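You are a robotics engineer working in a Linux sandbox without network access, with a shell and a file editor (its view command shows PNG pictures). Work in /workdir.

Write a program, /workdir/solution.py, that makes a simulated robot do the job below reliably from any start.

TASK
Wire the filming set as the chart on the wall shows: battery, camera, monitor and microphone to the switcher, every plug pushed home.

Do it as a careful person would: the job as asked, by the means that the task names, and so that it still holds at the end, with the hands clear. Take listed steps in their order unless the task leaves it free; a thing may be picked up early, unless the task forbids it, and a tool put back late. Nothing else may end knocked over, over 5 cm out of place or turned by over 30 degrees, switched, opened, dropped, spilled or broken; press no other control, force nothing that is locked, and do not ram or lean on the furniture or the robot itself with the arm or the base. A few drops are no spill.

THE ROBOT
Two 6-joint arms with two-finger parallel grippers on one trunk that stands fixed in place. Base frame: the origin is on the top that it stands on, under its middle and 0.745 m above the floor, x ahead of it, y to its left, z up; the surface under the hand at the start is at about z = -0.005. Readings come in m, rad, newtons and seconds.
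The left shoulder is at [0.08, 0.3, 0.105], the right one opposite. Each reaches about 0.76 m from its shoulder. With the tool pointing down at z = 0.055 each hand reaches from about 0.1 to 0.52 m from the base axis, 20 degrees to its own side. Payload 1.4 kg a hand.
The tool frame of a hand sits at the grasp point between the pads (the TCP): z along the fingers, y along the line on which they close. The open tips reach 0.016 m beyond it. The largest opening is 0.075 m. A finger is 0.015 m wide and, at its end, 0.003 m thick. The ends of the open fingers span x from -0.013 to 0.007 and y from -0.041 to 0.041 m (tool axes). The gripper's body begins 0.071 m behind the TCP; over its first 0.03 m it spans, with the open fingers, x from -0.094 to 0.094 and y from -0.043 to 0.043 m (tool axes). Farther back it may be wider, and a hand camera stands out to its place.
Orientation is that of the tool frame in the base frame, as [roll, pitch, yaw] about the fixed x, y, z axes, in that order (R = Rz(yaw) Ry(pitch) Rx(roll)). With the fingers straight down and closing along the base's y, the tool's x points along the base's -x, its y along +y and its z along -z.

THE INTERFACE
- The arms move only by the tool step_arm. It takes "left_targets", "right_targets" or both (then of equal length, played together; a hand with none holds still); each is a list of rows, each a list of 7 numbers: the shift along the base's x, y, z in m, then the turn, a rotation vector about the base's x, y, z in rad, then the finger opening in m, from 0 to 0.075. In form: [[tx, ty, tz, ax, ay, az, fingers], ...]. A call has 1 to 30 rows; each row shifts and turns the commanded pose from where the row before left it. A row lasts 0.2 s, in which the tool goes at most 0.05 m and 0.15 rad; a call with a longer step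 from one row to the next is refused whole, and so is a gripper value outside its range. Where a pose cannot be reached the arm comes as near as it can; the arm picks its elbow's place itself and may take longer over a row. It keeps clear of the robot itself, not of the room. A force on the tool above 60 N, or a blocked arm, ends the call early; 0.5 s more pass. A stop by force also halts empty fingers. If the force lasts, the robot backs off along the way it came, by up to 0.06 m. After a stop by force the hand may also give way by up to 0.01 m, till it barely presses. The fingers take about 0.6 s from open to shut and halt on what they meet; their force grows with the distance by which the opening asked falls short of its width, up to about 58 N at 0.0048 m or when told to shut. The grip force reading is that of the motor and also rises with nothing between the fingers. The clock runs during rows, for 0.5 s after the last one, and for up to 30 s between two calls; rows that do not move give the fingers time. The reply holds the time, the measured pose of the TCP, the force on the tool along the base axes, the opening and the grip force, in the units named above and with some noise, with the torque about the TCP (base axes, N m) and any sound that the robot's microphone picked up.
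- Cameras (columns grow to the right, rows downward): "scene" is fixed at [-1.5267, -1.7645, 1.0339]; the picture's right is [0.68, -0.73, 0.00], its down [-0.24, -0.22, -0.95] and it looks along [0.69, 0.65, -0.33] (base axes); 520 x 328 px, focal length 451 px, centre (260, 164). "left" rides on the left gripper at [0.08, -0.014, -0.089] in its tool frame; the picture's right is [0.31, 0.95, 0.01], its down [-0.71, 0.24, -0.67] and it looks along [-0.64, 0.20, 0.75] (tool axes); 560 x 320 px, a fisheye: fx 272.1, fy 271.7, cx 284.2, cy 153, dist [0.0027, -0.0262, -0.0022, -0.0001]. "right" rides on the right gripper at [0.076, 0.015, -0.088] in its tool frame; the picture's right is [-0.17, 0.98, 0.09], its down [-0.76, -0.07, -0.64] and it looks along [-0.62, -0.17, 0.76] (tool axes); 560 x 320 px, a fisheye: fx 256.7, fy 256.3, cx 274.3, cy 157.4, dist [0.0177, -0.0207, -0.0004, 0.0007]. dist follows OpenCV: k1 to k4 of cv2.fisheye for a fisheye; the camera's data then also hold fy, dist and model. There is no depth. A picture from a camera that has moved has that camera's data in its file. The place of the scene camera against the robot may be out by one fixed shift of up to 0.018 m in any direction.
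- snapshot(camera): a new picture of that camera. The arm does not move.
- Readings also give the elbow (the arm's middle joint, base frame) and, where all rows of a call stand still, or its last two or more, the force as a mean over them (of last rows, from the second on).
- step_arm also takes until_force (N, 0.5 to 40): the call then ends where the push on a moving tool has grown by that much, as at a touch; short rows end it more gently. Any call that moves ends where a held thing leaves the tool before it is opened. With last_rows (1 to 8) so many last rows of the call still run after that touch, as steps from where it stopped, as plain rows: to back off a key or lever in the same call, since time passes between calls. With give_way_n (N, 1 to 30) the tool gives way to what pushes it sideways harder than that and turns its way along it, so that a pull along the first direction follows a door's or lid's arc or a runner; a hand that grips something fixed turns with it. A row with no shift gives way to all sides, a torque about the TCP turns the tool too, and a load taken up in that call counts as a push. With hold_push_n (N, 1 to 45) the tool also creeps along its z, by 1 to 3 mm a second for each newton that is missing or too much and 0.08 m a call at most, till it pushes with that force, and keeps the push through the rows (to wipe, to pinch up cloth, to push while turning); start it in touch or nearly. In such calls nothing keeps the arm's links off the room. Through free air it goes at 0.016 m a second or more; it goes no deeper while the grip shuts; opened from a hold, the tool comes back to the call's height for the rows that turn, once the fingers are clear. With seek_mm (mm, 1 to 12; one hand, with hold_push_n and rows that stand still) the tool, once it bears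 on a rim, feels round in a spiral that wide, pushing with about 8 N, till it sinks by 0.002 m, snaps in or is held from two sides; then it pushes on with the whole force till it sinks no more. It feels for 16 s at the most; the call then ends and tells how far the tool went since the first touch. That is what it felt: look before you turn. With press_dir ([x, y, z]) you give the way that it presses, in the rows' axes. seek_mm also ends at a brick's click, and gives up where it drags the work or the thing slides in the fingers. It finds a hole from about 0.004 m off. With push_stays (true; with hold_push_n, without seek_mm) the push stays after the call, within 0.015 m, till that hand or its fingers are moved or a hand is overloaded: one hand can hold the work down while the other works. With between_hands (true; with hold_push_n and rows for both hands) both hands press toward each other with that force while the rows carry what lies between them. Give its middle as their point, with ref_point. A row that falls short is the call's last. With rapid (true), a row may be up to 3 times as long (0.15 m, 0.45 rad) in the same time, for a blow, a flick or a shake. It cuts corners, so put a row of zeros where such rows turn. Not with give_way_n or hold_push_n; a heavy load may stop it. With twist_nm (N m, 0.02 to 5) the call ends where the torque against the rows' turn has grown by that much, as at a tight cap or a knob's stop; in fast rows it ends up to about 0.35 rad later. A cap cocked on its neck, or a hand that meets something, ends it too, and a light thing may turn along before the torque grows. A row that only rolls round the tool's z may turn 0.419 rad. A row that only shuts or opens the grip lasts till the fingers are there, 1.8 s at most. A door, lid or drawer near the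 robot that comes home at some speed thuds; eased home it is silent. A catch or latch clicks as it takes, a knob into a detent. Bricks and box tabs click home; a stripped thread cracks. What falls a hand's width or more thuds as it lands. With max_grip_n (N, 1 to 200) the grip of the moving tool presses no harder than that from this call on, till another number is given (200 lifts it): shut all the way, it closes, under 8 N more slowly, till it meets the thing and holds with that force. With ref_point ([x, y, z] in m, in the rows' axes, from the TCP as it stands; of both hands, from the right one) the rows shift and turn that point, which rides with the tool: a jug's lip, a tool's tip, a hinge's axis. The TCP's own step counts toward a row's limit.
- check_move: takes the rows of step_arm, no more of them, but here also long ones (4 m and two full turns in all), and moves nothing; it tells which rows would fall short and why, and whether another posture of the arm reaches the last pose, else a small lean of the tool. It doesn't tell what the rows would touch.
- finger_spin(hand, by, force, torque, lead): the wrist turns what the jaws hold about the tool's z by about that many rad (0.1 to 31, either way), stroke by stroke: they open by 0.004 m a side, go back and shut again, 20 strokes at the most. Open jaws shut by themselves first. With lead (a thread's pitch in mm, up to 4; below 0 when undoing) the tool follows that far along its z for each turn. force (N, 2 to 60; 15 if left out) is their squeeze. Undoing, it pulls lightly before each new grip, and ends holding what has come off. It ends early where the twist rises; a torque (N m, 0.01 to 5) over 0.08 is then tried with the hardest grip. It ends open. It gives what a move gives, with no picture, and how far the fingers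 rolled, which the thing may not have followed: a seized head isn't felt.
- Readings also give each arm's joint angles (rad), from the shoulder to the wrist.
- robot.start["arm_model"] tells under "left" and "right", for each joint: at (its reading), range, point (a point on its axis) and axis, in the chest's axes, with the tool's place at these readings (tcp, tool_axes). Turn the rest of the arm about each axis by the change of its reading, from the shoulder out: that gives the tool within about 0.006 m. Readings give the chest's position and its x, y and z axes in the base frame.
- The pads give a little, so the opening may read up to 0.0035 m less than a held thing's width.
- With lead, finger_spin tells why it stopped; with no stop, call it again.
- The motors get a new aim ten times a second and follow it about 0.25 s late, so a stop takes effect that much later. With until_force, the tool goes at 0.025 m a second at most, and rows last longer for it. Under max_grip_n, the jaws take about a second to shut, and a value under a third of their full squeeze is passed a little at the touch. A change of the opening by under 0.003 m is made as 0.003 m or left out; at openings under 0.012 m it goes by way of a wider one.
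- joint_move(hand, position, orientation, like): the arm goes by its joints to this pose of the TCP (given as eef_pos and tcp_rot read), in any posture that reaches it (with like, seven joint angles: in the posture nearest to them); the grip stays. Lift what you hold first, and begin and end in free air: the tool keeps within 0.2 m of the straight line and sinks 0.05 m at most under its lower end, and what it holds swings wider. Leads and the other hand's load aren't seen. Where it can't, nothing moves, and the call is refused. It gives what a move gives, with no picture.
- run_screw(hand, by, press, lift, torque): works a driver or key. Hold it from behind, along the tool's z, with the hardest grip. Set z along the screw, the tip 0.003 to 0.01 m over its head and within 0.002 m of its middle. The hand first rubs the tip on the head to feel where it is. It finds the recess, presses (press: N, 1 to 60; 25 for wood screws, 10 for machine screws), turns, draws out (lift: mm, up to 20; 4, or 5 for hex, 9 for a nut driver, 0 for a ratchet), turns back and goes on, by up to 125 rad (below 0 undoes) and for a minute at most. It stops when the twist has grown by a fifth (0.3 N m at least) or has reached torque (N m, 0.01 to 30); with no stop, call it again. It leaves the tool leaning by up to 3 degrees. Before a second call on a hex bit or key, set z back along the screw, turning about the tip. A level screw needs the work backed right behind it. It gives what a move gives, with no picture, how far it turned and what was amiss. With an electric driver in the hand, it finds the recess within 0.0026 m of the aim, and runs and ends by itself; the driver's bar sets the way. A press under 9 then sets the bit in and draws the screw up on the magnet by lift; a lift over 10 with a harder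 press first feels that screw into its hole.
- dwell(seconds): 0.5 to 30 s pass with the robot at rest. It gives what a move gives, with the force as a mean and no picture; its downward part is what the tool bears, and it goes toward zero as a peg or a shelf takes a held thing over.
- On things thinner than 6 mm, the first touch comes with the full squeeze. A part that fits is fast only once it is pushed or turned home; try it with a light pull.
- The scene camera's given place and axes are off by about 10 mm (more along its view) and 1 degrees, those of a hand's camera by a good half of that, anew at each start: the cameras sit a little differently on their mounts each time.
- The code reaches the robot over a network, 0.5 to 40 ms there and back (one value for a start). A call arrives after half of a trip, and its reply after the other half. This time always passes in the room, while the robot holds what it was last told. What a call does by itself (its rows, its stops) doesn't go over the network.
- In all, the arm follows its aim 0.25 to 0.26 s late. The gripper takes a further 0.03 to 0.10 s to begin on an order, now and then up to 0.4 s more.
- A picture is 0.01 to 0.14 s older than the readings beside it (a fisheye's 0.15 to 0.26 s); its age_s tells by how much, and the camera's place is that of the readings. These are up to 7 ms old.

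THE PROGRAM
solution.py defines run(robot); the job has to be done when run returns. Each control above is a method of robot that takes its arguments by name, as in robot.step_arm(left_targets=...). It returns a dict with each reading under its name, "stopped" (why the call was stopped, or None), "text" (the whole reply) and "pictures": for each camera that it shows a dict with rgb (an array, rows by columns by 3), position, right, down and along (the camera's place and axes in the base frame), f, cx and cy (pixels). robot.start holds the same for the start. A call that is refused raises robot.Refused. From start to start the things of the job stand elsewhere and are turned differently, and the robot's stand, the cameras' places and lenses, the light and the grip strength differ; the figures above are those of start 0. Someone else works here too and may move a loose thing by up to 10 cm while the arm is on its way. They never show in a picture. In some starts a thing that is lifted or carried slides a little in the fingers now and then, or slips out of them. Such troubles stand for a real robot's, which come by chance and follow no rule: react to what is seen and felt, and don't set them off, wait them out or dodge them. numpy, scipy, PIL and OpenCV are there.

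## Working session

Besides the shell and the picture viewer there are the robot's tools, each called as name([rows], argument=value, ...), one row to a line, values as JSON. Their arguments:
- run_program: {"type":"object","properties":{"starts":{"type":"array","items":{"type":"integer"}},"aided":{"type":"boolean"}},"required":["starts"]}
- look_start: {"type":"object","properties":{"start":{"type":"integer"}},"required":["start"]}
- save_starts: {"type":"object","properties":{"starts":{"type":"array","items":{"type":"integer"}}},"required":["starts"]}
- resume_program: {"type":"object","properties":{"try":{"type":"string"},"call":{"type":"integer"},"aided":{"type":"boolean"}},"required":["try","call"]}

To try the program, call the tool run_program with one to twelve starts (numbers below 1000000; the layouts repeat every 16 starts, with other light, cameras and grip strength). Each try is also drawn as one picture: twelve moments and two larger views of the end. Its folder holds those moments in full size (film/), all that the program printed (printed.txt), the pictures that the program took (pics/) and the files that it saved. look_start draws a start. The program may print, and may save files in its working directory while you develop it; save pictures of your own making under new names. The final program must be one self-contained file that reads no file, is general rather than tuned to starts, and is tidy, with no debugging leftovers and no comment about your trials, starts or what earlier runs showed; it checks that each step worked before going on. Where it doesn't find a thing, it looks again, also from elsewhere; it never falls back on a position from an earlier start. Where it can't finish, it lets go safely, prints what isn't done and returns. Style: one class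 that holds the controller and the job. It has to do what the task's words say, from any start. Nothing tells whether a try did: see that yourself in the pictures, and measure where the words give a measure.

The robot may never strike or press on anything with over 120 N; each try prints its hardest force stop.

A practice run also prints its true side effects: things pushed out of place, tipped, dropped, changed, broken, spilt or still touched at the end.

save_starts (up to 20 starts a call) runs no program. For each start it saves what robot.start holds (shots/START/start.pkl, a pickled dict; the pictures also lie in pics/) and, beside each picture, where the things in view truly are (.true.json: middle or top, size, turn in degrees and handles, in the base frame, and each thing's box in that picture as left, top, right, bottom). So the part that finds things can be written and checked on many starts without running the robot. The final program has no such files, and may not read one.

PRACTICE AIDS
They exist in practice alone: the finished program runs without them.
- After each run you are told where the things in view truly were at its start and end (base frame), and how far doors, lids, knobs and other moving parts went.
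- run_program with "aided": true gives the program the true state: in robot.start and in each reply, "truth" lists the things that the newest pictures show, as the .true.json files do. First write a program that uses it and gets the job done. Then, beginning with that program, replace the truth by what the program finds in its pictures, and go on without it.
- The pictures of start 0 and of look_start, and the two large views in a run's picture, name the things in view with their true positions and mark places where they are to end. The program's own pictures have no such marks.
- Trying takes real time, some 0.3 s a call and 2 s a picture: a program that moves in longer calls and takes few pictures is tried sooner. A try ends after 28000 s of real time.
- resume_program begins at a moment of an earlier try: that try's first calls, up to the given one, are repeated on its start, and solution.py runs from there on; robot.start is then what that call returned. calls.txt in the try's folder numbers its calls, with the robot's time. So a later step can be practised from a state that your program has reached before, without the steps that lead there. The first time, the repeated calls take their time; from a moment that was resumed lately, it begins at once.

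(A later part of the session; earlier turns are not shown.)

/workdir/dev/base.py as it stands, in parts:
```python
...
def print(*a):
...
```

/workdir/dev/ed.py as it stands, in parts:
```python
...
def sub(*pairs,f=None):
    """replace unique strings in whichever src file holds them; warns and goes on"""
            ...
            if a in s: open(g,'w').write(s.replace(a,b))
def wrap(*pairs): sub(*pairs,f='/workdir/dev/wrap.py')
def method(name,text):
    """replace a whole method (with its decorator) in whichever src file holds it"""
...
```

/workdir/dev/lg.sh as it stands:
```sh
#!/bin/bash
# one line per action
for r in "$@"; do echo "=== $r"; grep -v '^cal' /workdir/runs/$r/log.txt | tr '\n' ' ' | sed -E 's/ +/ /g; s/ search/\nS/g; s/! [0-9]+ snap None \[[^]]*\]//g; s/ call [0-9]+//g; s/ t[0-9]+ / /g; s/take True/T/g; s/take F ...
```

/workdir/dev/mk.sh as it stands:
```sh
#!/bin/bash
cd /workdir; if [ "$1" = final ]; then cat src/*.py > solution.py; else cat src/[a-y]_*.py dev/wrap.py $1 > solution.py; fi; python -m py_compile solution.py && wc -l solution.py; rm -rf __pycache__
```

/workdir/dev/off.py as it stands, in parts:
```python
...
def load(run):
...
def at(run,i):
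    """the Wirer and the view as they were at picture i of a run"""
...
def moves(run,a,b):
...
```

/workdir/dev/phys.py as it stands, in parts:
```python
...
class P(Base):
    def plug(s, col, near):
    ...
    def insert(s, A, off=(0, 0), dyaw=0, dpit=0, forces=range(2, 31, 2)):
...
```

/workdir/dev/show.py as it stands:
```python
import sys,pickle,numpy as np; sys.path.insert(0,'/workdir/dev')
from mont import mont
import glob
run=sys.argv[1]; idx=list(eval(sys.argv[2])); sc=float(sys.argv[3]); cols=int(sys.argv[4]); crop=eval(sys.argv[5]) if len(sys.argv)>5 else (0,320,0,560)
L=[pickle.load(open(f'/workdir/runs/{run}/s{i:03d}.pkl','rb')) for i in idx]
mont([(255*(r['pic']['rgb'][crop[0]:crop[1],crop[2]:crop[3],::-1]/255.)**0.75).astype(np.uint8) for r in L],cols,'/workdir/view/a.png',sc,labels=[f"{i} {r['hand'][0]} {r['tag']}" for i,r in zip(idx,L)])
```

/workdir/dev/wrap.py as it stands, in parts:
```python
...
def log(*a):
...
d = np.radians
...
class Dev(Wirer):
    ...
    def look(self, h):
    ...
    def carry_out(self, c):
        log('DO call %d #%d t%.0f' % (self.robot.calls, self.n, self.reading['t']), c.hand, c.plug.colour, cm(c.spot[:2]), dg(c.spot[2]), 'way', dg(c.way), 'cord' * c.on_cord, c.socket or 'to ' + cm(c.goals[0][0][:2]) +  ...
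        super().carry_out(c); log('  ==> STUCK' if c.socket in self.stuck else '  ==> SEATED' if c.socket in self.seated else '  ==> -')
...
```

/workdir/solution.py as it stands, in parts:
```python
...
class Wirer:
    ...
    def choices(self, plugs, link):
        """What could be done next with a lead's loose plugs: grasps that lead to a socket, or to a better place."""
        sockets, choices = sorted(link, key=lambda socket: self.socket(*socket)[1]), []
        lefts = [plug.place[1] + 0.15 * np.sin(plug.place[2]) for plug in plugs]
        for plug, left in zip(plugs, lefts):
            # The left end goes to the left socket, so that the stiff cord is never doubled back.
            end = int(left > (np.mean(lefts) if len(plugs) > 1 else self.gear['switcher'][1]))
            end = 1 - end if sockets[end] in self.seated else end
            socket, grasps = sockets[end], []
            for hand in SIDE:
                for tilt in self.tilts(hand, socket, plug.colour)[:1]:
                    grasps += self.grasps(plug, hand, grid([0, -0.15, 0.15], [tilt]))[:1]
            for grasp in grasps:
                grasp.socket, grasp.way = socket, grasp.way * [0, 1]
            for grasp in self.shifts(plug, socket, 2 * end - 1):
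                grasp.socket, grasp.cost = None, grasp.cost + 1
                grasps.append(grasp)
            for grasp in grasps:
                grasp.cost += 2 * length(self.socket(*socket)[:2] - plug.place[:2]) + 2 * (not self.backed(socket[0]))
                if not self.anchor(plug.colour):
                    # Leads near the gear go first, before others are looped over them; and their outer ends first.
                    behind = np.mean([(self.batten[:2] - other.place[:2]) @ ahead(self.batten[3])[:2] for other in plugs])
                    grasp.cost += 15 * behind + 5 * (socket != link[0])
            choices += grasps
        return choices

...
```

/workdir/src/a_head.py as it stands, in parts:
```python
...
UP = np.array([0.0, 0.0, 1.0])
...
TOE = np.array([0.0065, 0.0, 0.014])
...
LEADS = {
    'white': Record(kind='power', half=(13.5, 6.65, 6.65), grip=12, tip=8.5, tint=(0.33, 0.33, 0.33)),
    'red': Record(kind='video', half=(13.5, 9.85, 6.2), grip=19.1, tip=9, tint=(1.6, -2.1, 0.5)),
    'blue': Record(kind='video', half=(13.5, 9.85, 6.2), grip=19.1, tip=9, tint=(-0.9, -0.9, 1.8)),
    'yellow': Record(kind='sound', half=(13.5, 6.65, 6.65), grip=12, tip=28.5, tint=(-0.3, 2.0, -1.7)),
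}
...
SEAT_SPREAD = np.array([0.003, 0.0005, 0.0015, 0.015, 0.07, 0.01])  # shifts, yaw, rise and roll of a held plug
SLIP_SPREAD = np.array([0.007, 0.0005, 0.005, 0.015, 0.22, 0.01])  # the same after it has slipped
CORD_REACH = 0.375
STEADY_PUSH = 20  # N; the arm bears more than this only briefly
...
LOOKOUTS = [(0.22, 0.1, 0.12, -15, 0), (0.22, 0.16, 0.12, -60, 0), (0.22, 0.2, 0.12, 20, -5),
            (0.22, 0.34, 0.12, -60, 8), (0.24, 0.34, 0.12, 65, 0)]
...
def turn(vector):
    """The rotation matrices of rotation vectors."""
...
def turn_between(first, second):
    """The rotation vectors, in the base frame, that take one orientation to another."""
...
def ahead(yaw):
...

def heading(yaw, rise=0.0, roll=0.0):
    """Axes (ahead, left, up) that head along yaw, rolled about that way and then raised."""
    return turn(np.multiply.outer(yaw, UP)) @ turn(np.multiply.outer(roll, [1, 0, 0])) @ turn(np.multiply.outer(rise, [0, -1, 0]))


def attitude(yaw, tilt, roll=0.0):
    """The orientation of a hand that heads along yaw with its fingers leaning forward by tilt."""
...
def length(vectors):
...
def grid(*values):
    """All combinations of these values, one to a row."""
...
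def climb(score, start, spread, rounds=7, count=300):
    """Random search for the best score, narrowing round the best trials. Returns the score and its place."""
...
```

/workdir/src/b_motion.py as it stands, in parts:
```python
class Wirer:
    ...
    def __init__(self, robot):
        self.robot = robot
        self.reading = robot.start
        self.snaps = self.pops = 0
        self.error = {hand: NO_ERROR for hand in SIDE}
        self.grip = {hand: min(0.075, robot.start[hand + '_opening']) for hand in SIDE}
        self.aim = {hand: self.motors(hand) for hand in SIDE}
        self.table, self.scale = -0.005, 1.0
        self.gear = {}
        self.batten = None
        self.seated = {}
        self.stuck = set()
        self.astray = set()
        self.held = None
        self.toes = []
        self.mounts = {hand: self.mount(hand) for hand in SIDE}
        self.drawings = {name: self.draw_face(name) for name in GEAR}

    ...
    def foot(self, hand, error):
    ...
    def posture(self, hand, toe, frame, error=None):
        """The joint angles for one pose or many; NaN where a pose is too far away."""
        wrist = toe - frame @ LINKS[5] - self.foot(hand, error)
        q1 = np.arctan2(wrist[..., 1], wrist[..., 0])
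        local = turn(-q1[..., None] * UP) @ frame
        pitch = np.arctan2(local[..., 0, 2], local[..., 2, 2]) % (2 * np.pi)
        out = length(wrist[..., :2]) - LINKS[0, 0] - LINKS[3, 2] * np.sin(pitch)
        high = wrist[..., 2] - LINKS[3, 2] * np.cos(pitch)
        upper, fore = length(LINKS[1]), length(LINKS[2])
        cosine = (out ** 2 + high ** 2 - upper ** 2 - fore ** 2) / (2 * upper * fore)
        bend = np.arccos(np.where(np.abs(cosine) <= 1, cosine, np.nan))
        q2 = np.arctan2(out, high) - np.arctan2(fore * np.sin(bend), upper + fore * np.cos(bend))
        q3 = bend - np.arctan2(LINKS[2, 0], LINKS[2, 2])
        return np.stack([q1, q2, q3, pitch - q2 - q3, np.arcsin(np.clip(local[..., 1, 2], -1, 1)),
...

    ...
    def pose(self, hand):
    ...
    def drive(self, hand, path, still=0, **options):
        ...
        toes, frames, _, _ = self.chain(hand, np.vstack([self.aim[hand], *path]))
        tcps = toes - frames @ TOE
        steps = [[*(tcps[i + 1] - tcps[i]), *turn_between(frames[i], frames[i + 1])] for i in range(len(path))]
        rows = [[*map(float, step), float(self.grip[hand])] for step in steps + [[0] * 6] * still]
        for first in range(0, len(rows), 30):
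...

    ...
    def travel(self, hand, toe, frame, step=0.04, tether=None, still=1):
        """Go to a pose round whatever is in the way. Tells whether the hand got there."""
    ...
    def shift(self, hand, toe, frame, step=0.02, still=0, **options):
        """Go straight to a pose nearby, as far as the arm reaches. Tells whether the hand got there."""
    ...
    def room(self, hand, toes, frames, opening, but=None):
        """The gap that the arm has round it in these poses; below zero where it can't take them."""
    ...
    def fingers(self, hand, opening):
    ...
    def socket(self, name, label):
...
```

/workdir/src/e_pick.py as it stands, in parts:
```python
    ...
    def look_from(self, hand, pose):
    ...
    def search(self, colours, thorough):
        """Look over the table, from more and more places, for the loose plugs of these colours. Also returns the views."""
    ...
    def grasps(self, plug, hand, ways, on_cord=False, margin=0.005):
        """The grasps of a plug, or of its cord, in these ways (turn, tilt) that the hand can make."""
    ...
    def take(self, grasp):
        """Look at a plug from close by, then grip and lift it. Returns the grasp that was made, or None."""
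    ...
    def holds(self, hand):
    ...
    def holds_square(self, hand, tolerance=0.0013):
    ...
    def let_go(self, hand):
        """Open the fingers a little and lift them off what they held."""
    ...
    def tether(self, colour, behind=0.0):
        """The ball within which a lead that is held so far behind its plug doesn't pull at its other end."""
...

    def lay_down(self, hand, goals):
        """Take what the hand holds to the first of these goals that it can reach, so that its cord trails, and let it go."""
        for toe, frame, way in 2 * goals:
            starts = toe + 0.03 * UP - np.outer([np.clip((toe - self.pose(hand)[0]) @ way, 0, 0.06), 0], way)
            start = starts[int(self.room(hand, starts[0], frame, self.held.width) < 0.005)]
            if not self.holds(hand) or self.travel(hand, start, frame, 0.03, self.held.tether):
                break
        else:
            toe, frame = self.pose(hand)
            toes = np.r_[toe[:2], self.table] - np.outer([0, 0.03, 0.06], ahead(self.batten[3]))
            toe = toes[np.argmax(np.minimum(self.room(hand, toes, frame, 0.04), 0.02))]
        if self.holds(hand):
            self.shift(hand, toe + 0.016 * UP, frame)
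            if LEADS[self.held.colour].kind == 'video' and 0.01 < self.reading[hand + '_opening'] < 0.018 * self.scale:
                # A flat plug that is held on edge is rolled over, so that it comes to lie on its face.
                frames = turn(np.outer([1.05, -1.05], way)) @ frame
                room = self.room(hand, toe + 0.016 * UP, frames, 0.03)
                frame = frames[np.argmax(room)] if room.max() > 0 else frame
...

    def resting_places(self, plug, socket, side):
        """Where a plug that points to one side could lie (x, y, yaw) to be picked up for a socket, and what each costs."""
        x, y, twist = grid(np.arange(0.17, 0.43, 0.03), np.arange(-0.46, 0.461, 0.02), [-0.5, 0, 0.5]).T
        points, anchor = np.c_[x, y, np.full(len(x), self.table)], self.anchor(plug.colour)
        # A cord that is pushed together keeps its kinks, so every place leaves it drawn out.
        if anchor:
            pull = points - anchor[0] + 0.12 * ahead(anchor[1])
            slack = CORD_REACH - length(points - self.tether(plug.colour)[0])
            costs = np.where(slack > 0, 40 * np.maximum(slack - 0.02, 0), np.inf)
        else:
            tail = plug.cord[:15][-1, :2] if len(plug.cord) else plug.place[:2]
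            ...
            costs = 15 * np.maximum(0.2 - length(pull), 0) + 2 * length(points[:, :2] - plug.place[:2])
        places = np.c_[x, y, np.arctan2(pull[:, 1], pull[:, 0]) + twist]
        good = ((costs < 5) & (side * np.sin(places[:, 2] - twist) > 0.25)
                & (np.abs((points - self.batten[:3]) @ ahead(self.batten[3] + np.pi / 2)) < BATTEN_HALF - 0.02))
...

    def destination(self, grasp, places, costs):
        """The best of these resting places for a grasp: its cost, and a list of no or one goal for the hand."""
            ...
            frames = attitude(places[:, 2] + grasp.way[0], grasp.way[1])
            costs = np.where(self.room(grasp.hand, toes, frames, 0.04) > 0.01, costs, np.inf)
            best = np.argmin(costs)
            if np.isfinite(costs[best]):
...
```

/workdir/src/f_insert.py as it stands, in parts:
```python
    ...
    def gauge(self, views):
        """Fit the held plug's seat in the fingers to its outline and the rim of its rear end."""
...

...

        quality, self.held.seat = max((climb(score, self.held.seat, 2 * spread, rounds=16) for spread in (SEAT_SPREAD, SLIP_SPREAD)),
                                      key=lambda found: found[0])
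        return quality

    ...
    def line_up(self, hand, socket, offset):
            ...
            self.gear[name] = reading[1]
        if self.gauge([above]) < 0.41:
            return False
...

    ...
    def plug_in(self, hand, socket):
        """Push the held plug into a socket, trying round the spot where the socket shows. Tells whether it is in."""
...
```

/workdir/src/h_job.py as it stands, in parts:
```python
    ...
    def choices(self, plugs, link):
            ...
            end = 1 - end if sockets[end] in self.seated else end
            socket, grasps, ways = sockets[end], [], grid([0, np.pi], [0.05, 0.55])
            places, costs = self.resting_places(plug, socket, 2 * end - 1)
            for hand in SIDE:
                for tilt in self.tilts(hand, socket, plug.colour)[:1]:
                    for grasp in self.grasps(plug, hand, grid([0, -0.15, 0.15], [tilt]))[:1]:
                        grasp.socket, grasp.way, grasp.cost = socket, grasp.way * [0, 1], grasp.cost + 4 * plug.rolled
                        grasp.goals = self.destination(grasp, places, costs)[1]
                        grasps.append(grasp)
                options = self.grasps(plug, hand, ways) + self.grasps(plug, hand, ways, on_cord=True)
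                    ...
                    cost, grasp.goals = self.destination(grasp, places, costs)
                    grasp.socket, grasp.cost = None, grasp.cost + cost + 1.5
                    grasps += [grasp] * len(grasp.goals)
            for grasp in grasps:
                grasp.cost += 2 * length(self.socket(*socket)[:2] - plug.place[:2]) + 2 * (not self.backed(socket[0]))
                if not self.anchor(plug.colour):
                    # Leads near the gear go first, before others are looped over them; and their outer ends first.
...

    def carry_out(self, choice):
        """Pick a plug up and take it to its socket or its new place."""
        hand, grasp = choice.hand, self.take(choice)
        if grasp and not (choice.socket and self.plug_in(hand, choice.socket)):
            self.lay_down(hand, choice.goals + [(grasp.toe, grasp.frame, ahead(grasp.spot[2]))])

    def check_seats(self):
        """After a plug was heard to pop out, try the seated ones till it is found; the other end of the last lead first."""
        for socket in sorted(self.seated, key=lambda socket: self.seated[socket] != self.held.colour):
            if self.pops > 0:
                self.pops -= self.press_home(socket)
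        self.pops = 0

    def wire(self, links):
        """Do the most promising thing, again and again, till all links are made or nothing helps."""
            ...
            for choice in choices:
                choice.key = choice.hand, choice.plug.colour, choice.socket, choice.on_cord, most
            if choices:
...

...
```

View /workdir/view/a.png

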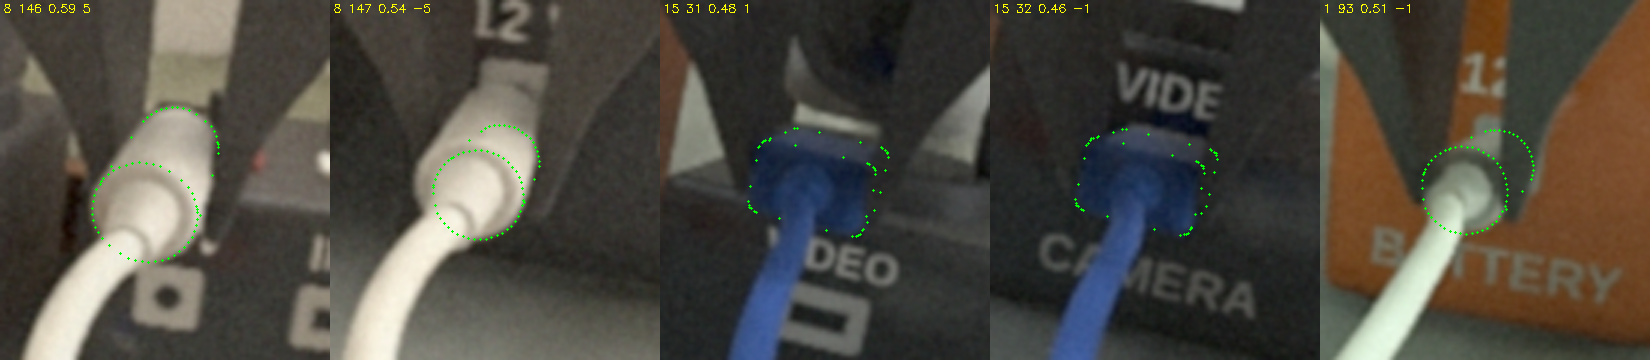

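```bash
cd /workdir; cat > /tmp/e.py <<'E'
import sys; sys.path.insert(0,'/workdir/dev')
from ed import *
sub("""        quality, self.held.seat = max((climb(score, self.held.seat, 2 * spread, rounds=16) for spread in (SEAT_SPREAD, SLIP_SPREAD)),
                                      key=lambda found: found[0])
""","""        searches = (self.held.seat, 2 * SEAT_SPREAD), (self.held.seat, 2 * SLIP_SPREAD), (DEEP_SEAT, SLIP_SPREAD)
        quality, self.held.seat = max((climb(score, *search, rounds=16) for search in searches), key=lambda found: found[0])
""","CORD_REACH = 0.375","DEEP_SEAT = np.array([-0.014, 0, 0.008, 0, 0, 0])  # where a plug sits that was gripped while its cord held it up\nCORD_REACH = 0.375",
"self.gauge([above]) < 0.41","self.gauge([above]) < 0.33")
E
python /tmp/e.py; cat > dev/body_blue.py <<'E'
def body(w, p):
    w.wire([(('monitor', 'VIDEO'), ('switcher', 'OUT'))])
E
python dev/res.py 022_start8 59 dev/body_blue.py
```

```text
1564 solution.py
picture at call 230
```

resume_program(try="022_start8", call=230, aided=true)

```text
start 8: the program ran to its end; ended at 1299 s after 436 calls; force stops 1, the hardest at 60 N; side effects: none; picture: runs/023_start8/film.png
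truly, at the start (base frame, m): yellow lead middle [0.248, -0.018, -0.003]; yellow plug middle [0.173, 0.2, 0.001], turned 24.0 degrees; yellow plug middle [0.272, -0.245, 0.001], turned 176.0 degrees; red lead middle [0.289, 0.04, -0.002]; red plug middle [0.259, 0.255, 0.0], turned 12.0 degrees; red plug middle [0.237, -0.162, 0.001], turned 149.0 degrees; white lead middle [0.305, -0.046, 0.0]; white plug middle [0.352, 0.168, 0.001], turned -20.0 degrees; white plug middle [0.309, -0.265, 0.001], turned 178.0 degrees; blue lead middle [0.359, 0.075, -0.003]; blue plug middle [0.313, 0.28, 0.0], turned 44.0 degrees; blue plug middle [0.391, -0.142, 0.0], turned -162.0 degrees; camera middle [0.439, 0.31, 0.07], turned -48.0 degrees; microphone middle [0.443, -0.328, 0.102], turned -147.0 degrees; battery middle [0.412, 0.442, 0.071], turned -52.0 degrees; monitor middle [0.487, -0.171, 0.094], turned -86.0 degrees
truly, at the end (base frame, m): yellow lead middle [0.265, -0.205, -0.003]; yellow plug middle [0.149, -0.003, 0.001], turned 33.0 degrees; yellow plug middle [0.376, -0.409, 0.001], turned -151.0 degrees; red lead middle [0.224, -0.174, -0.002]; red plug middle [0.245, 0.042, 0.0], turned -21.0 degrees; red plug middle [0.261, -0.392, 0.0], turned -162.0 degrees; white lead middle [0.365, 0.01, -0.003]; white plug middle [0.354, 0.231, 0.001], turned 7.0 degrees; white plug middle [0.338, -0.207, 0.001], turned 154.0 degrees; blue lead middle [0.285, -0.146, 0.0]; blue plug middle [0.226, -0.055, 0.005], turned -165.0 degrees; blue plug middle [0.387, -0.328, 0.0], turned 14.0 degrees; microphone middle [0.472, -0.342, 0.102], turned -43.0 degrees; monitor middle [0.495, -0.146, 0.094], turned -177.0 degrees; small fountain tier middle [0.225, 0.513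, 0.009], turned -138.0 degrees; battery middle [0.433, 0.373, 0.071], turned -85.0 degrees
```

```bash
cd /workdir; dev/lg.sh 023_start8 | cut -c1-420 | head -8;  python dev/show.py 023_start8 "[0,1,2,3,4,5,6,7]" 0.8 3
```

```text
=== 023_start8

S #1 b[195 82]<-143>0.93 left blue [195 82] <-143> <0 37> OUT c0.7 T [-1.0 -0.4 5.6] shut[11.9] <0 37>[38] ! 19 pop [carry_out, carry_out, lay_down, shift] - ! 23 stopped in row 16 right hand: the force on the tool passed its limit at 60 N the readin [press_home, press_home, travel, travel] NO TRAVEL #3 right [161 -378 217] [377 -177 69] <27 -9 128 27 -14 20> at [411 -196 114] press_home NO TRAVEL #3 right [411 -196 
S #6 .. right red [233 -202] <-93> <-180 3> to [230 -340]<-66> c8.6 T [-1.4 0.6 3.5] shut[19.4] <-180 3>[29] -
S #8 .. right red [231 -342] <-68> <0 37> monitor c5.7 T [-0.4 1.0 2.3] shut[19.4] <0 37>[38] #9 q0.72 sight0[0.0 0.0 0.0] - NO TRAVEL #13 right [277 -448 143] [263 -78 146] <57 11 85 97 -26 118> at [277 -448 143] look_at NO TRAVEL #18 left [242 495 143] [239 591 146] <67 21 73 97 -27 112> at [242 495 143] look_at
S #32 .. right red [351 -349] <-52> <0 37> monitor c4.7 T [0.3 -0.2 -0.4] shut[19.4] <0 37>[38] #33 q0.71 sight0[0.0 0.0 0.0] - NO TRAVEL #37 right [271 -453 142] [262 -82 146] <57 11 85 97 -26 118> at [271 -453 142] look_at NO TRAVEL #42 left [249 488 144] [248 588 146] <65 21 72 97 -27 112> at [249 488 144] look_at
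S #50 .. right red [263 -370] <-76> <0 37> monitor c5.5 T [-2.5 -0.7 1.6] shut[19.4] <0 37>[38] #51 q0.72 sight0[0.0 0.0 0.0] - NO TRAVEL #55 right [274 -446 146] [263 -79 146] <57 11 85 97 -26 118> at [274 -446 146] look_at NO TRAVEL #60 left [247 495 150] [244 591 146] <66 21 72 97 -27 112> at [247 495 150] look_at
S #68 .. right red [356 -349] <-62> <0 37> monitor c4.8 T [1.0 1.1 -0.4] shut[19.4] <0 37>[38] #69 q0.68 sight0[0.0 0.0 0.0] - NO TRAVEL #73 right [275 -448 145] [264 -79 146] <57 11 85 97 -26 118> at [275 -448 145] look_at NO TRAVEL #78 left [247 489 146] [242 590 146] <66 21 72 97 -27 112> at [247 489 146] look_at
```

View /workdir/view/a.png

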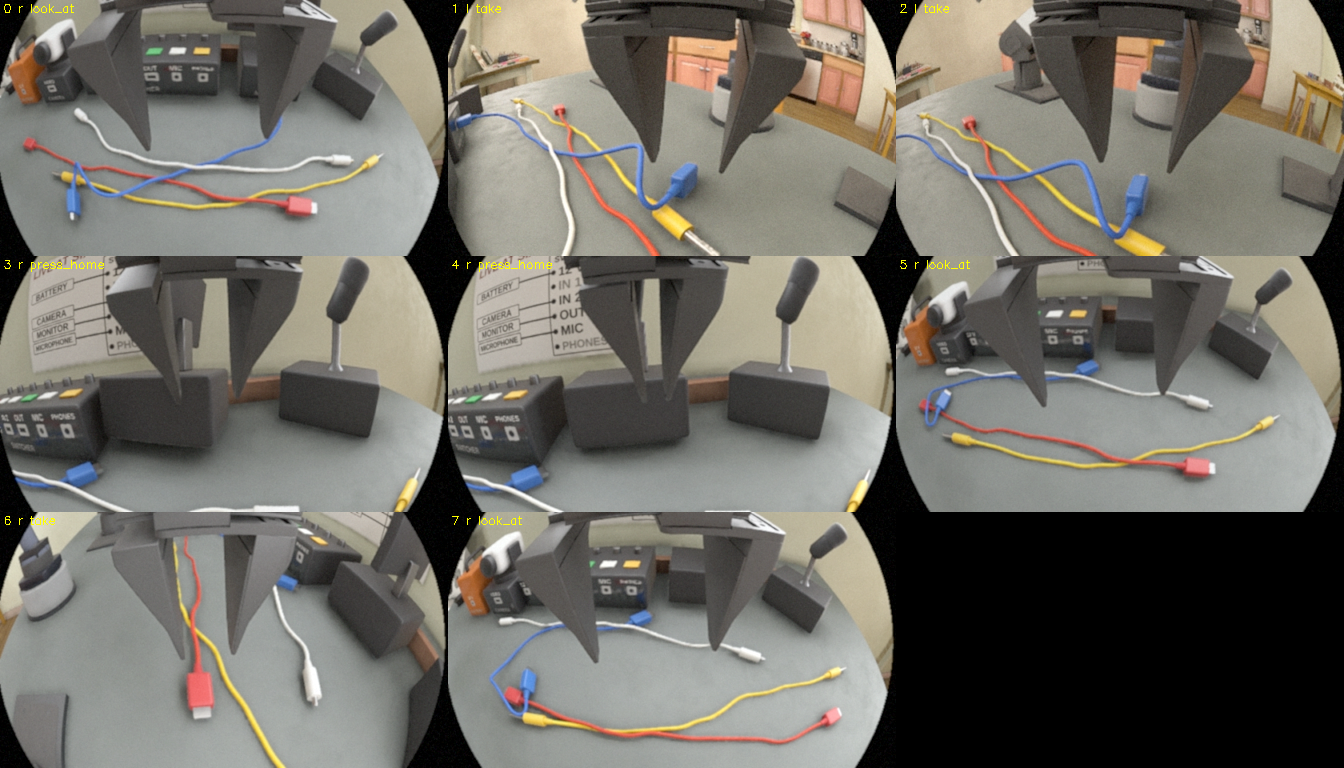

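```bash
cd /workdir; cat > /tmp/e.py <<'E'
import sys; sys.path.insert(0,'/workdir/dev')
from ed import *
sub("""            slack = CORD_REACH - length(points - self.tether(plug.colour)[0])
            costs = np.where(slack > 0, 40 * np.maximum(slack - 0.02, 0), np.inf)
""","""            stake = self.tether(plug.colour)[0][:2]
            spans, now = length(points[:, :2] - stake), min(length(plug.place[:2] - stake), CORD_REACH)
            costs = np.where(spans < CORD_REACH, np.maximum(40 * (now - 0.025 - spans), 10 * (spans - now)).clip(0), np.inf)
""","so every place leaves it drawn out.","so every place leaves it as far drawn out.",
"""            costs = np.where(self.room(grasp.hand, toes, frames, 0.04) > 0.01, costs, np.inf)
""","""            good = (self.room(grasp.hand, toes, frames, 0.04) > 0.01) & ~self.coils(grasp, toes, places[:, 2])
            costs = np.where(good, costs, np.inf)
""",
"""    def destination(self""","""    def coils(self, grasp, toes, yaws):
        \"\"\"Whether the wrist would wind a loop into the cord by taking a grasp to these places and yaws of the plug.\"\"\"
        bearings = [bearing(toe - self.foot(grasp.hand, None)) - grasp.way[0] for toe in (grasp.toe, toes)]
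        turned = nearest(yaws, bearings[1]) - nearest(grasp.spot[2], bearings[0])
        lie = grasp.plug.side * np.pi / 2
        return np.abs(nearest(grasp.spot[2], lie) + turned - lie) > np.pi

    def destination(self""",
"""def heading(yaw""","""def bearing(vectors):
    return np.arctan2(vectors[..., 1], vectors[..., 0])


def nearest(angle, other):
    \"\"\"An angle, with so many full turns that it comes nearest to another.\"\"\"
    return other + (angle - other + np.pi) % (2 * np.pi) - np.pi


def heading(yaw""",
"np.arctan2(pull[:, 1], pull[:, 0]) + twist","bearing(pull) + twist",
"q1 = np.arctan2(wrist[..., 1], wrist[..., 0])","q1 = bearing(wrist)",
"def resting_places(self, plug, socket, side):","def resting_places(self, plug, socket):",
"Where a plug that points to one side could lie","Where a plug could lie",
"(side * np.sin(places[:, 2] - twist)","(plug.side * np.sin(places[:, 2] - twist)",
"""            socket, grasps, ways = sockets[end], [], grid([0, np.pi], [0.05, 0.55])
            places, costs = self.resting_places(plug, socket, 2 * end - 1)
""","""            socket, plug.side, grasps, ways = sockets[end], 2 * end - 1, [], grid([0, np.pi], [0.05, 0.55])
            places, costs = self.resting_places(plug, socket)
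""",
"""                        grasp.socket, grasp.way, grasp.cost = socket, grasp.way * [0, 1], grasp.cost + 4 * plug.rolled
""","""                        grasp.socket, grasp.way = socket, grasp.way * [0, 1]
                        grasp.cost += 4 * self.coils(grasp, self.socket(*socket), self.gear[socket[0]][3])
""",
"""            self.lay_down(hand, choice.goals + [(grasp.toe, grasp.frame, ahead(grasp.spot[2]))])
""","""            back = [(grasp.toe, grasp.frame, ahead(grasp.spot[2]))]
            self.lay_down(hand, back + choice.goals if choice.socket else choice.goals + back)
""")
E
python /tmp/e.py; cat > dev/body_blue.py <<'E'
def body(w, p):
    n = [0]; ol = w.open_links
    def few(l): n[0] += 1; return ol(l) if n[0] < 6 else {}
    w.open_links = few
    w.wire([(('monitor', 'VIDEO'), ('switcher', 'OUT'))])
E
python dev/res.py 022_start8 59 dev/body_blue.py
```

```text
1587 solution.py
picture at call 230
```

resume_program(try="022_start8", call=230, aided=true)

```text
start 8: the program ran to its end; ended at 677 s after 107 calls; force stops 0; side effects: none; picture: runs/024_start8/film.png
truly, at the start (base frame, m): yellow lead middle [0.248, -0.018, -0.003]; yellow plug middle [0.173, 0.2, 0.001], turned 24.0 degrees; yellow plug middle [0.272, -0.245, 0.001], turned 176.0 degrees; red lead middle [0.289, 0.04, -0.002]; red plug middle [0.259, 0.255, 0.0], turned 12.0 degrees; red plug middle [0.237, -0.162, 0.001], turned 149.0 degrees; white lead middle [0.305, -0.046, 0.0]; white plug middle [0.352, 0.168, 0.001], turned -20.0 degrees; white plug middle [0.309, -0.265, 0.001], turned 178.0 degrees; blue lead middle [0.359, 0.075, -0.003]; blue plug middle [0.313, 0.28, 0.0], turned 44.0 degrees; blue plug middle [0.391, -0.142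, 0.0], turned -162.0 degrees; camera middle [0.439, 0.31, 0.07], turned -48.0 degrees; microphone middle [0.443, -0.328, 0.102], turned -147.0 degrees; battery middle [0.412, 0.442, 0.071], turned -52.0 degrees; monitor middle [0.487, -0.171, 0.094], turned -86.0 degrees
truly, at the end (base frame, m): yellow lead middle [0.245, -0.126, -0.003]; yellow plug middle [0.225, 0.104, 0.001], turned 3.0 degrees; yellow plug middle [0.307, -0.348, 0.001], turned -154.0 degrees; red lead middle [0.251, 0.021, -0.003]; red plug middle [0.262, 0.243, 0.0], turned -1.0 degrees; white lead middle [0.286, -0.063, 0.001]; white plug middle [0.342, 0.147, 0.001], turned -25.0 degrees; blue lead middle [0.247, -0.074, 0.013]; blue plug middle [0.167, 0.041, 0.004], turned 29.0 degrees; blue plug middle [0.407, -0.176, 0.036], turned -87.0 degrees; switcher middle [0.473, 0.048, 0.035], turned -86.0 degrees; small fountain tier middle [0.225, 0.513, 0.009], turned -138.0 degrees; camera middle [0.439, 0.249, 0.07], turned -84.0 degrees; battery middle [0.433, 0.373, 0.071], turned -85.0 degrees; large fountain tier middle [0.202, 0.641, 0.013], turned -57.0 degrees; monitor middle [0.487, -0.171, 0.094], turned -86.0 degrees
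EXCEPTION
```

```bash
cd /workdir; dev/lg.sh 024_start8 | cut -c1-420 | head -8
```

```text
=== 024_start8

S #1 b[192 77]<-157>R0.92 left blue [192 77] <-157> <-180 3> to [170 40]<120> c2.6 T [1.4 0.6 5.6] shut[11.6] <-180 3>[29] -
S #4 b[178 50]<-170>0.88 left blue [178 50] <-170> <-180 3> to [170 20]<123> c2.7 T [-0.7 0.3 5.1] shut[11.6] <-180 3>[38] -
S #9 b[183 54]<166>0.92 right blue [183 54] <166> <0 37> OUT c0.8 T [-0.5 -0.7 4.4] shut[11.6] <-9 37>[38] -
S #11 b[187 57]<-171>0.93 right blue [187 57] <-171> <0 3> to [170 20]<123> c2.7 T [-0.7 0.3 4.0] shut[11.6] <0 3>[38] -
S #22 b[168 49]<-176>0.93 right blue [168 49] <-176> <0 37> OUT c1.5 Traceback most recent call last: File "solution.py", line 1580, in run try: bodyw, p ~~~~^^^^^^ File "solution.py", line 1587, in body w.wire[monitor, OUT] ~~~~~~^^^^^^^^^^^^^^^^^^^^^^^^^^^^^^^^^^^^^^^^^^^^^^^ File "solution.py", line 1466, in wire self.carry_outchoice ~~~~~~~~~~~~~~^^^^^^^^ File "solution.py", line 1544, in carry_out super.carry_ou
```

```bash
cd /workdir; tail -8 runs/024_start8/log.txt | cut -c1-200; python dev/show.py 024_start8 "[1,2,3,4,9,11]" 0.8 3; python - <<'E'
import sys; sys.path.insert(0,'/workdir/dev')
from off import *
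t=at('024_start8',1)[0].reading['t']; moves('024_start8',t+5,t+24)
E
```

```text
           ~~~~~~~~~~~~^^
Refused: row 14 steps farther than a row can; nothing moved

END seated 1 calls 106
484 l 6 [195.7  73.8  -0.9] [-52.   4. 127.  48.   3. -78.] cl 64 [-1.  1.  1.] op 28.7 stopped in row 2 (left hand): the force on the tool changed 
485 l 2 [193.5  71.9  -0.5] [-53.   4. 127.  48.   3. -78.] cl 61 [-1.  0.  0.] op 28.7 
486 l 2 [193.7  71.7  -0.4] [-53.   4. 127.  48.   3. -79.] cl 62 [-0.  0.  0.] op 11.6 
487 l 3 [193.6  72.6  59.9] [-53.  -1. 118.  63.   3. -78.] cl 88 [ 0.  0. -0.] op 11.6 
491 l 16 [169.1  38.5  23.9] [-68.  13. 111.  54.   1.  -9.] cl 78 [-0.  0.  0.] op 11.6 
492 l 1 [169.3  41.1   8.8] [-68.  14. 114.  50.   0.  -8.] cl 77 [0. 0. 0.] op 11.6 
494 l 10 [170.8  39.    8.7] [-40.  34. 108.  63. -56.  31.] cl 7 [-1.  1.  0.] op 11.6 
495 l 2 [169.4  38.1  11.5] [-40.  35. 108.  63. -57.  31.] cl 7 [1. 1. 2.] op 23.5 
496 l 4 [184.6  50.7  48.5] [-37.  32. 103.  75. -55.  37.] cl 10 [-0.  0. -1.] op 23.5 
500 l 15 [221.2 100.  120.4] [-47.   4.  99.  77.  -0. -32.] cl 120 [-0. -0. -1.] op 74.2 
```

View /workdir/view/a.png

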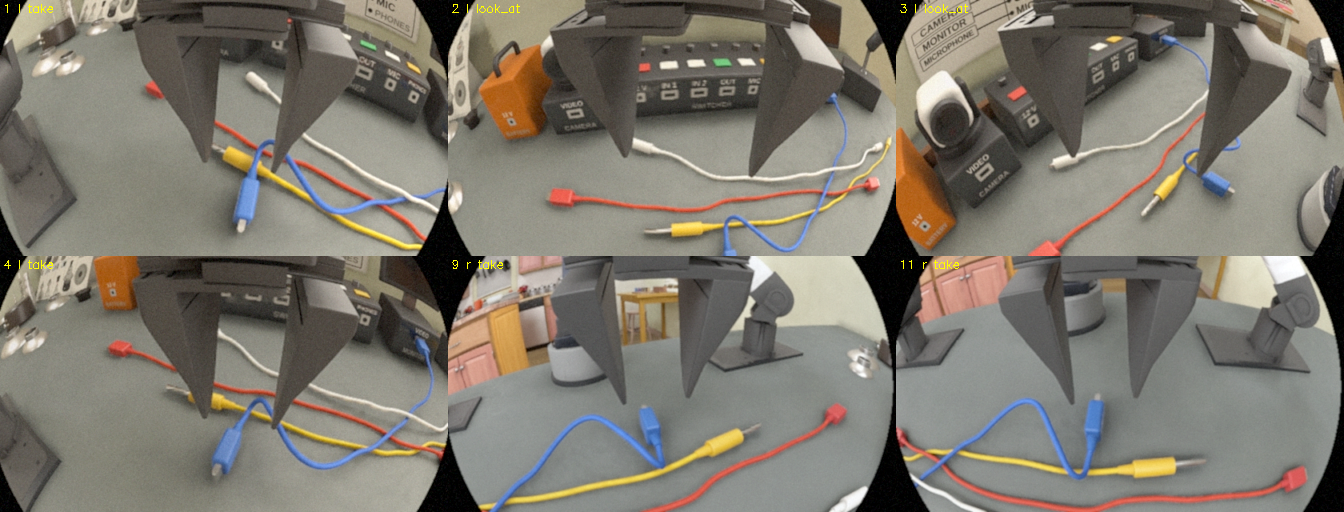

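```bash
cd /workdir; cat > /tmp/e.py <<'E'
import sys; sys.path.insert(0,'/workdir/dev')
from ed import *
sub("""        tcps = toes - frames @ TOE
        steps = [[*(tcps[i + 1] - tcps[i]), *turn_between(frames[i], frames[i + 1])] for i in range(len(path))]
""","""        tcps, steps = toes - frames @ TOE, []
        for i in range(len(path)):
            step = np.r_[tcps[i + 1] - tcps[i], turn_between(frames[i], frames[i + 1])]
            parts = int(max(length(step[:3]) / 0.049, length(step[3:]) / 0.148)) + 1
            steps += [step / parts] * parts
""")
E
python /tmp/e.py; cat > dev/body_blue2.py <<'E'
def body(w, p):
    for sgn, hold in ((1, 1), (-1, 1), (1, 10)):
        P = w.search(['blue'], False)[0]['blue']; h = 'left'
        g = w.take(w.grasps(P[0], h, grid([np.pi], [0.05]))[0])
        if not g: continue
        if w.holds_square(h): log('FLAT'); log(w.plug_in(h, ('switcher', 'OUT')) if 0 else ''); break
        stake = w.tether('blue')[0]; yaw = d(115); toe = np.r_[(stake + 0.385 * ahead(yaw))[:2], w.table]; fr = attitude(yaw + np.pi, 0.05)
        w.travel(h, toe + 0.03 * UP, fr); w.look(h)
        fr2 = turn(sgn * 1.1 * ahead(yaw)) @ fr; log('room', w.room(h, toe + .016 * UP, fr2, .03))
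        w.shift(h, toe + 0.016 * UP, fr2, still=hold); w.fingers(h, 0.03); w.look(h); w.let_go(h); w.look_from(h, LOOKOUTS[0])
E
python dev/res.py 022_start8 59 dev/body_blue2.py
```

```text
1595 solution.py
picture at call 230
```

resume_program(try="022_start8", call=230, aided=true)

```text
start 8: the program ran to its end; ended at 541 s after 53 calls; force stops 0; side effects: gear blue lead a is still touched; picture: runs/025_start8/film.png
truly, at the start (base frame, m): yellow lead middle [0.248, -0.018, -0.003]; yellow plug middle [0.173, 0.2, 0.001], turned 24.0 degrees; yellow plug middle [0.272, -0.245, 0.001], turned 176.0 degrees; red lead middle [0.289, 0.04, -0.002]; red plug middle [0.259, 0.255, 0.0], turned 12.0 degrees; red plug middle [0.237, -0.162, 0.001], turned 149.0 degrees; white lead middle [0.305, -0.046, 0.0]; white plug middle [0.352, 0.168, 0.001], turned -20.0 degrees; white plug middle [0.309, -0.265, 0.001], turned 178.0 degrees; blue lead middle [0.359, 0.075, -0.003]; blue plug middle [0.313, 0.28, 0.0], turned 44.0 degrees; blue plug middle [0.391, -0.142, 0.0], turned -162.0 degrees; camera middle [0.439, 0.31, 0.07], turned -48.0 degrees; microphone middle [0.443, -0.328, 0.102], turned -147.0 degrees; battery middle [0.412, 0.442, 0.071], turned -52.0 degrees; monitor middle [0.487, -0.171, 0.094], turned -86.0 degrees
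truly, at the end (base frame, m): yellow lead middle [0.243, -0.13, -0.003]; yellow plug middle [0.227, 0.098, 0.001], turned -4.0 degrees; yellow plug middle [0.307, -0.352, 0.001], turned -157.0 degrees; red lead middle [0.249, 0.023, -0.002]; red plug middle [0.273, 0.242, 0.0], turned -12.0 degrees; red plug middle [0.233, -0.199, 0.001], turned 174.0 degrees; white lead middle [0.3, -0.053, 0.003]; white plug middle [0.341, 0.162, 0.001], turned -18.0 degrees; white plug middle [0.299, -0.273, 0.001], turned 177.0 degrees; blue lead middle [0.278, -0.037, 0.036]; blue plug middle [0.236, 0.143, 0.069], turned 1.0 degrees; blue plug middle [0.406, -0.176, 0.036], turned -89.0 degrees; camera middle [0.439, 0.249, 0.07], turned -84.0 degrees; switcher middle [0.473, 0.048, 0.035], turned -87.0 degrees; battery middle [0.433, 0.373, 0.071], turned -85.0 degrees; microphone middle [0.472, -0.341, 0.102], turned -44.0 degrees
```

```bash
cd /workdir; dev/lg.sh 025_start8 | cut -c1-420 | head -8; python - <<'E'
import pickle,glob
print([(i,pickle.load(open(f,'rb'))['tag']) for i,f in enumerate(sorted(glob.glob('/workdir/runs/025_start8/s0*.pkl')))])
E
```

```text
=== 025_start8

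S #1 b[192 77]<-154>R0.92 T [0.6 0.6 5.0] shut[11.6] <-180 3>[29] room -0.03917102742490392 ! 15 stopped in row 10 left hand: the arm was blocked; the commanded pose is now the measured [<module>, run, body, shift]
S #6 b[208 136]<154>R0.95 T [-0.4 2.2 4.9] shut[11.6] <-180 3>[38] room -0.019257911143113697
S #11 b[242 146]<96>0.97 T [-0.1 1.7 7.1] shut[19.7] <-180 3>[38] FLAT END seated 1 calls 53 
[(0, 'look_at'), (1, 'take'), (2, 'body'), (3, 'body'), (4, 'look_at'), (5, 'look_at'), (6, 'take'), (7, 'body'), (8, 'body'), (9, 'look_at'), (10, 'look_at'), (11, 'take')]
```

```bash
cd /workdir; python dev/show.py 025_start8 "[2,3,6,7,8,11]" 0.8 3
```

```text
(no output)
```

View /workdir/view/a.png

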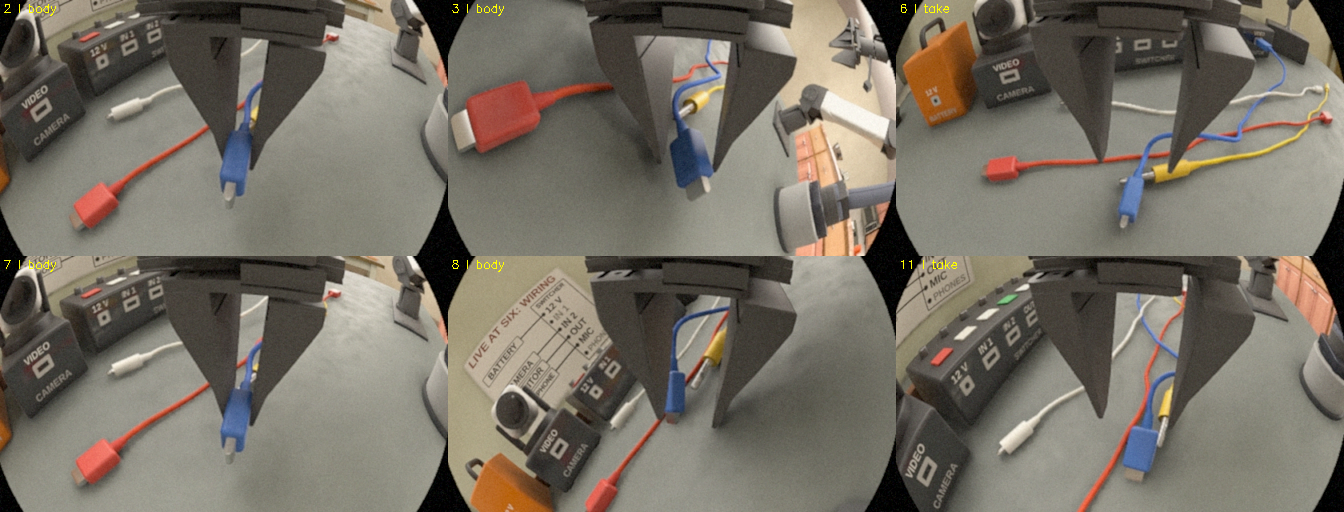

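```bash
cd /workdir; cat > /tmp/e.py <<'E'
import sys; sys.path.insert(0,'/workdir/dev')
from ed import *
method('lay_down','''
    def lay_down(self, hand, goals):
        """Take what the hand holds to the first of these goals that it can reach, so that its cord trails, and let it go."""
        for toe, frame, way in 2 * goals:
            starts = toe + 0.03 * UP - np.outer([np.clip((toe - self.pose(hand)[0]) @ way, 0, 0.06), 0], way)
            start = starts[int(self.room(hand, starts[0], frame, self.held.width) < 0.005)]
            if not self.holds(hand) or self.travel(hand, start, frame, 0.03, self.held.tether):
                break
        else:
            toe, frame = self.pose(hand)
            toes = np.r_[toe[:2], self.table] - np.outer([0, 0.03, 0.06], ahead(self.batten[3]))
            toe = toes[np.argmax(np.minimum(self.room(hand, toes, frame, 0.04), 0.02))]
        if self.holds(hand):
            self.shift(hand, toe + 0.012 * UP, frame)
            self.shift(hand, toe + 0.003 * UP, frame)
        self.let_go(hand)
''')
method('destination','''
    def destination(self, grasp, places, costs, roll=0.0):
        """The best of these resting places for a grasp: its cost, and a list of no or one goal for the hand."""
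        if len(places):
            ways = ahead(places[:, 2])
            toes = np.c_[places[:, :2], np.full(len(places), self.table + 0.012 * abs(roll))] - 1.1 * grasp.behind * ways
            frames = turn(roll * ways) @ attitude(places[:, 2] + grasp.way[0], grasp.way[1])
            good = (self.room(grasp.hand, toes, frames, 0.04) > 0.01) & ~self.coils(grasp, toes, places[:, 2])
            best = np.argmin(np.where(good, costs, np.inf))
            if good[best]:
                return costs[best], [(toes[best], frames[best], ways[best])]
        return np.inf, []
''')
method('carry_out','''
    def carry_out(self, choice):
        """Pick a plug up and take it to its socket or its new place."""
        hand, plug, grasp = choice.hand, choice.plug, self.take(choice)
        if not grasp or not choice.goals and self.plug_in(hand, choice.socket):
            return
        goals = choice.goals + [(grasp.toe, grasp.frame, ahead(grasp.spot[2]))]
        if LEADS[plug.colour].kind == 'video' and 0.01 < self.reading[hand + '_opening'] < 0.018 * self.scale:
            # A flat plug that is held on edge is drawn out and rolled on to its face, one way and next time the other.
            self.roll, rests = -self.roll, self.resting_places(plug, choice.socket, taut=True)
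            goals = sum((self.destination(choice, *rests, roll)[1] for roll in (self.roll, -self.roll, 0)), []) + goals
        self.lay_down(hand, goals)
''')
sub("def resting_places(self, plug, socket):","def resting_places(self, plug, socket, taut=False):",
"min(length(plug.place[:2] - stake), CORD_REACH)","min(length(plug.place[:2] - stake) + taut, CORD_REACH + 0.015 * taut)",
"""                        grasp.socket, grasp.way = socket, grasp.way * [0, 1]
""","""                        grasp.goals, grasp.way = [], grasp.way * [0, 1]
""",
"""                        grasp.goals = self.destination(grasp, places, costs)[1]
""","",
"grasp.socket, grasp.cost = None, grasp.cost + cost + 1.5","grasp.cost += cost + 1.5",
"""            for grasp in grasps:
                grasp.cost += 2 *""","""            for grasp in grasps:
                grasp.socket = socket
                grasp.cost += 2 *""",
"choice.socket, choice.on_cord, most","choice.socket, choice.on_cord, len(choice.goals), most",
"        self.held = None\n","        self.held = None\n        self.roll = 1.1\n",
"self.coils(grasp, self.socket(*socket), self.gear[socket[0]][3])","self.coils(grasp, self.socket(*socket), self.gear[socket[0]][3]) + 3 * plug.rolled")
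wrap("c.socket or 'to '","c.socket if not c.goals else 'to '")
E
python /tmp/e.py; python dev/res.py 022_start8 59 dev/body_blue.py
```

```text
1588 solution.py
picture at call 230
```

resume_program(try="022_start8", call=230, aided=true)

```text
start 8: the program ran to its end; ended at 646 s after 99 calls; force stops 0; side effects: none; picture: runs/026_start8/film.png
truly, at the start (base frame, m): yellow lead middle [0.248, -0.018, -0.003]; yellow plug middle [0.173, 0.2, 0.001], turned 24.0 degrees; yellow plug middle [0.272, -0.245, 0.001], turned 176.0 degrees; red lead middle [0.289, 0.04, -0.002]; red plug middle [0.259, 0.255, 0.0], turned 12.0 degrees; red plug middle [0.237, -0.162, 0.001], turned 149.0 degrees; white lead middle [0.305, -0.046, 0.0]; white plug middle [0.352, 0.168, 0.001], turned -20.0 degrees; white plug middle [0.309, -0.265, 0.001], turned 178.0 degrees; blue lead middle [0.359, 0.075, -0.003]; blue plug middle [0.313, 0.28, 0.0], turned 44.0 degrees; blue plug middle [0.391, -0.142, 0.0], turned -162.0 degrees; camera middle [0.439, 0.31, 0.07], turned -48.0 degrees; microphone middle [0.443, -0.328, 0.102], turned -147.0 degrees; battery middle [0.412, 0.442, 0.071], turned -52.0 degrees; monitor middle [0.487, -0.171, 0.094], turned -86.0 degrees
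truly, at the end (base frame, m): yellow lead middle [0.244, -0.126, -0.003]; yellow plug middle [0.224, 0.104, 0.001], turned 1.0 degrees; yellow plug middle [0.308, -0.348, 0.001], turned -154.0 degrees; red lead middle [0.251, 0.021, -0.002]; red plug middle [0.262, 0.243, 0.0], turned -1.0 degrees; red plug middle [0.232, -0.201, 0.001], turned 174.0 degrees; white lead middle [0.305, -0.057, -0.002]; white plug middle [0.341, 0.16, 0.001], turned -15.0 degrees; white plug middle [0.304, -0.277, 0.001], turned 174.0 degrees; blue lead middle [0.314, -0.028, 0.014]; blue plug middle [0.323, 0.147, 0.011], turned 8.0 degrees; blue plug middle [0.407, -0.176, 0.036], turned -88.0 degrees; camera middle [0.439, 0.249, 0.07], turned -84.0 degrees; switcher middle [0.473, 0.048, 0.035], turned -86.0 degrees; battery middle [0.433, 0.373, 0.071], turned -85.0 degrees; small fountain tier middle [0.225, 0.513, 0.009], turned -138.0 degrees
```

```bash
cd /workdir; dev/lg.sh 026_start8 | cut -c1-420 | head -8; dev/mk.sh
```

```text
=== 026_start8

S #1 b[192 77]<-154>R0.92 left blue [192 77] <-154> <-180 3> to [170 40]<120> c2.6 T [0.7 0.7 5.0] shut[22.0] <-180 3>[29] -
S #4 b[166 49]<-169>0.85 right blue [166 49] <-169> <0 3> to [170 20]<123> c2.7 T [0.4 -0.3 4.1] shut[11.6] <0 3>[38] -
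S #6 b[335 154]<125>0.86 left blue [335 154] <125> <-180 32> to [170 80]<116> c2.9 F [2.4 -1.9 1.2] shut[22.3] -
S #10 b[324 148]<131>R0.96 left blue [358 123] <143> <-180 32> cord to [214 96]<107> c4.4 F [0.2 -1.2 0.3] shut[0.0] -
S #22 b[325 157]<172>R0.87 left blue [325 157] <172> <-180 32> to [170 100]<115> c2.6 F [9.0 -3.1 12.3] - END seated 1 calls 99 
1575 solution.py
```

```bash
cd /workdir; cat > /tmp/e.py <<'E'
import sys; sys.path.insert(0,'/workdir/dev')
from ed import *
sub("places, costs = self.resting_places(plug, socket)","places, costs = self.resting_places(plug, socket, plug.rolled)","def resting_places(self, plug, socket, taut=False):","def resting_places(self, plug, socket, taut):")
E
python /tmp/e.py; dev/mk.sh
```

```text
1575 solution.py
```

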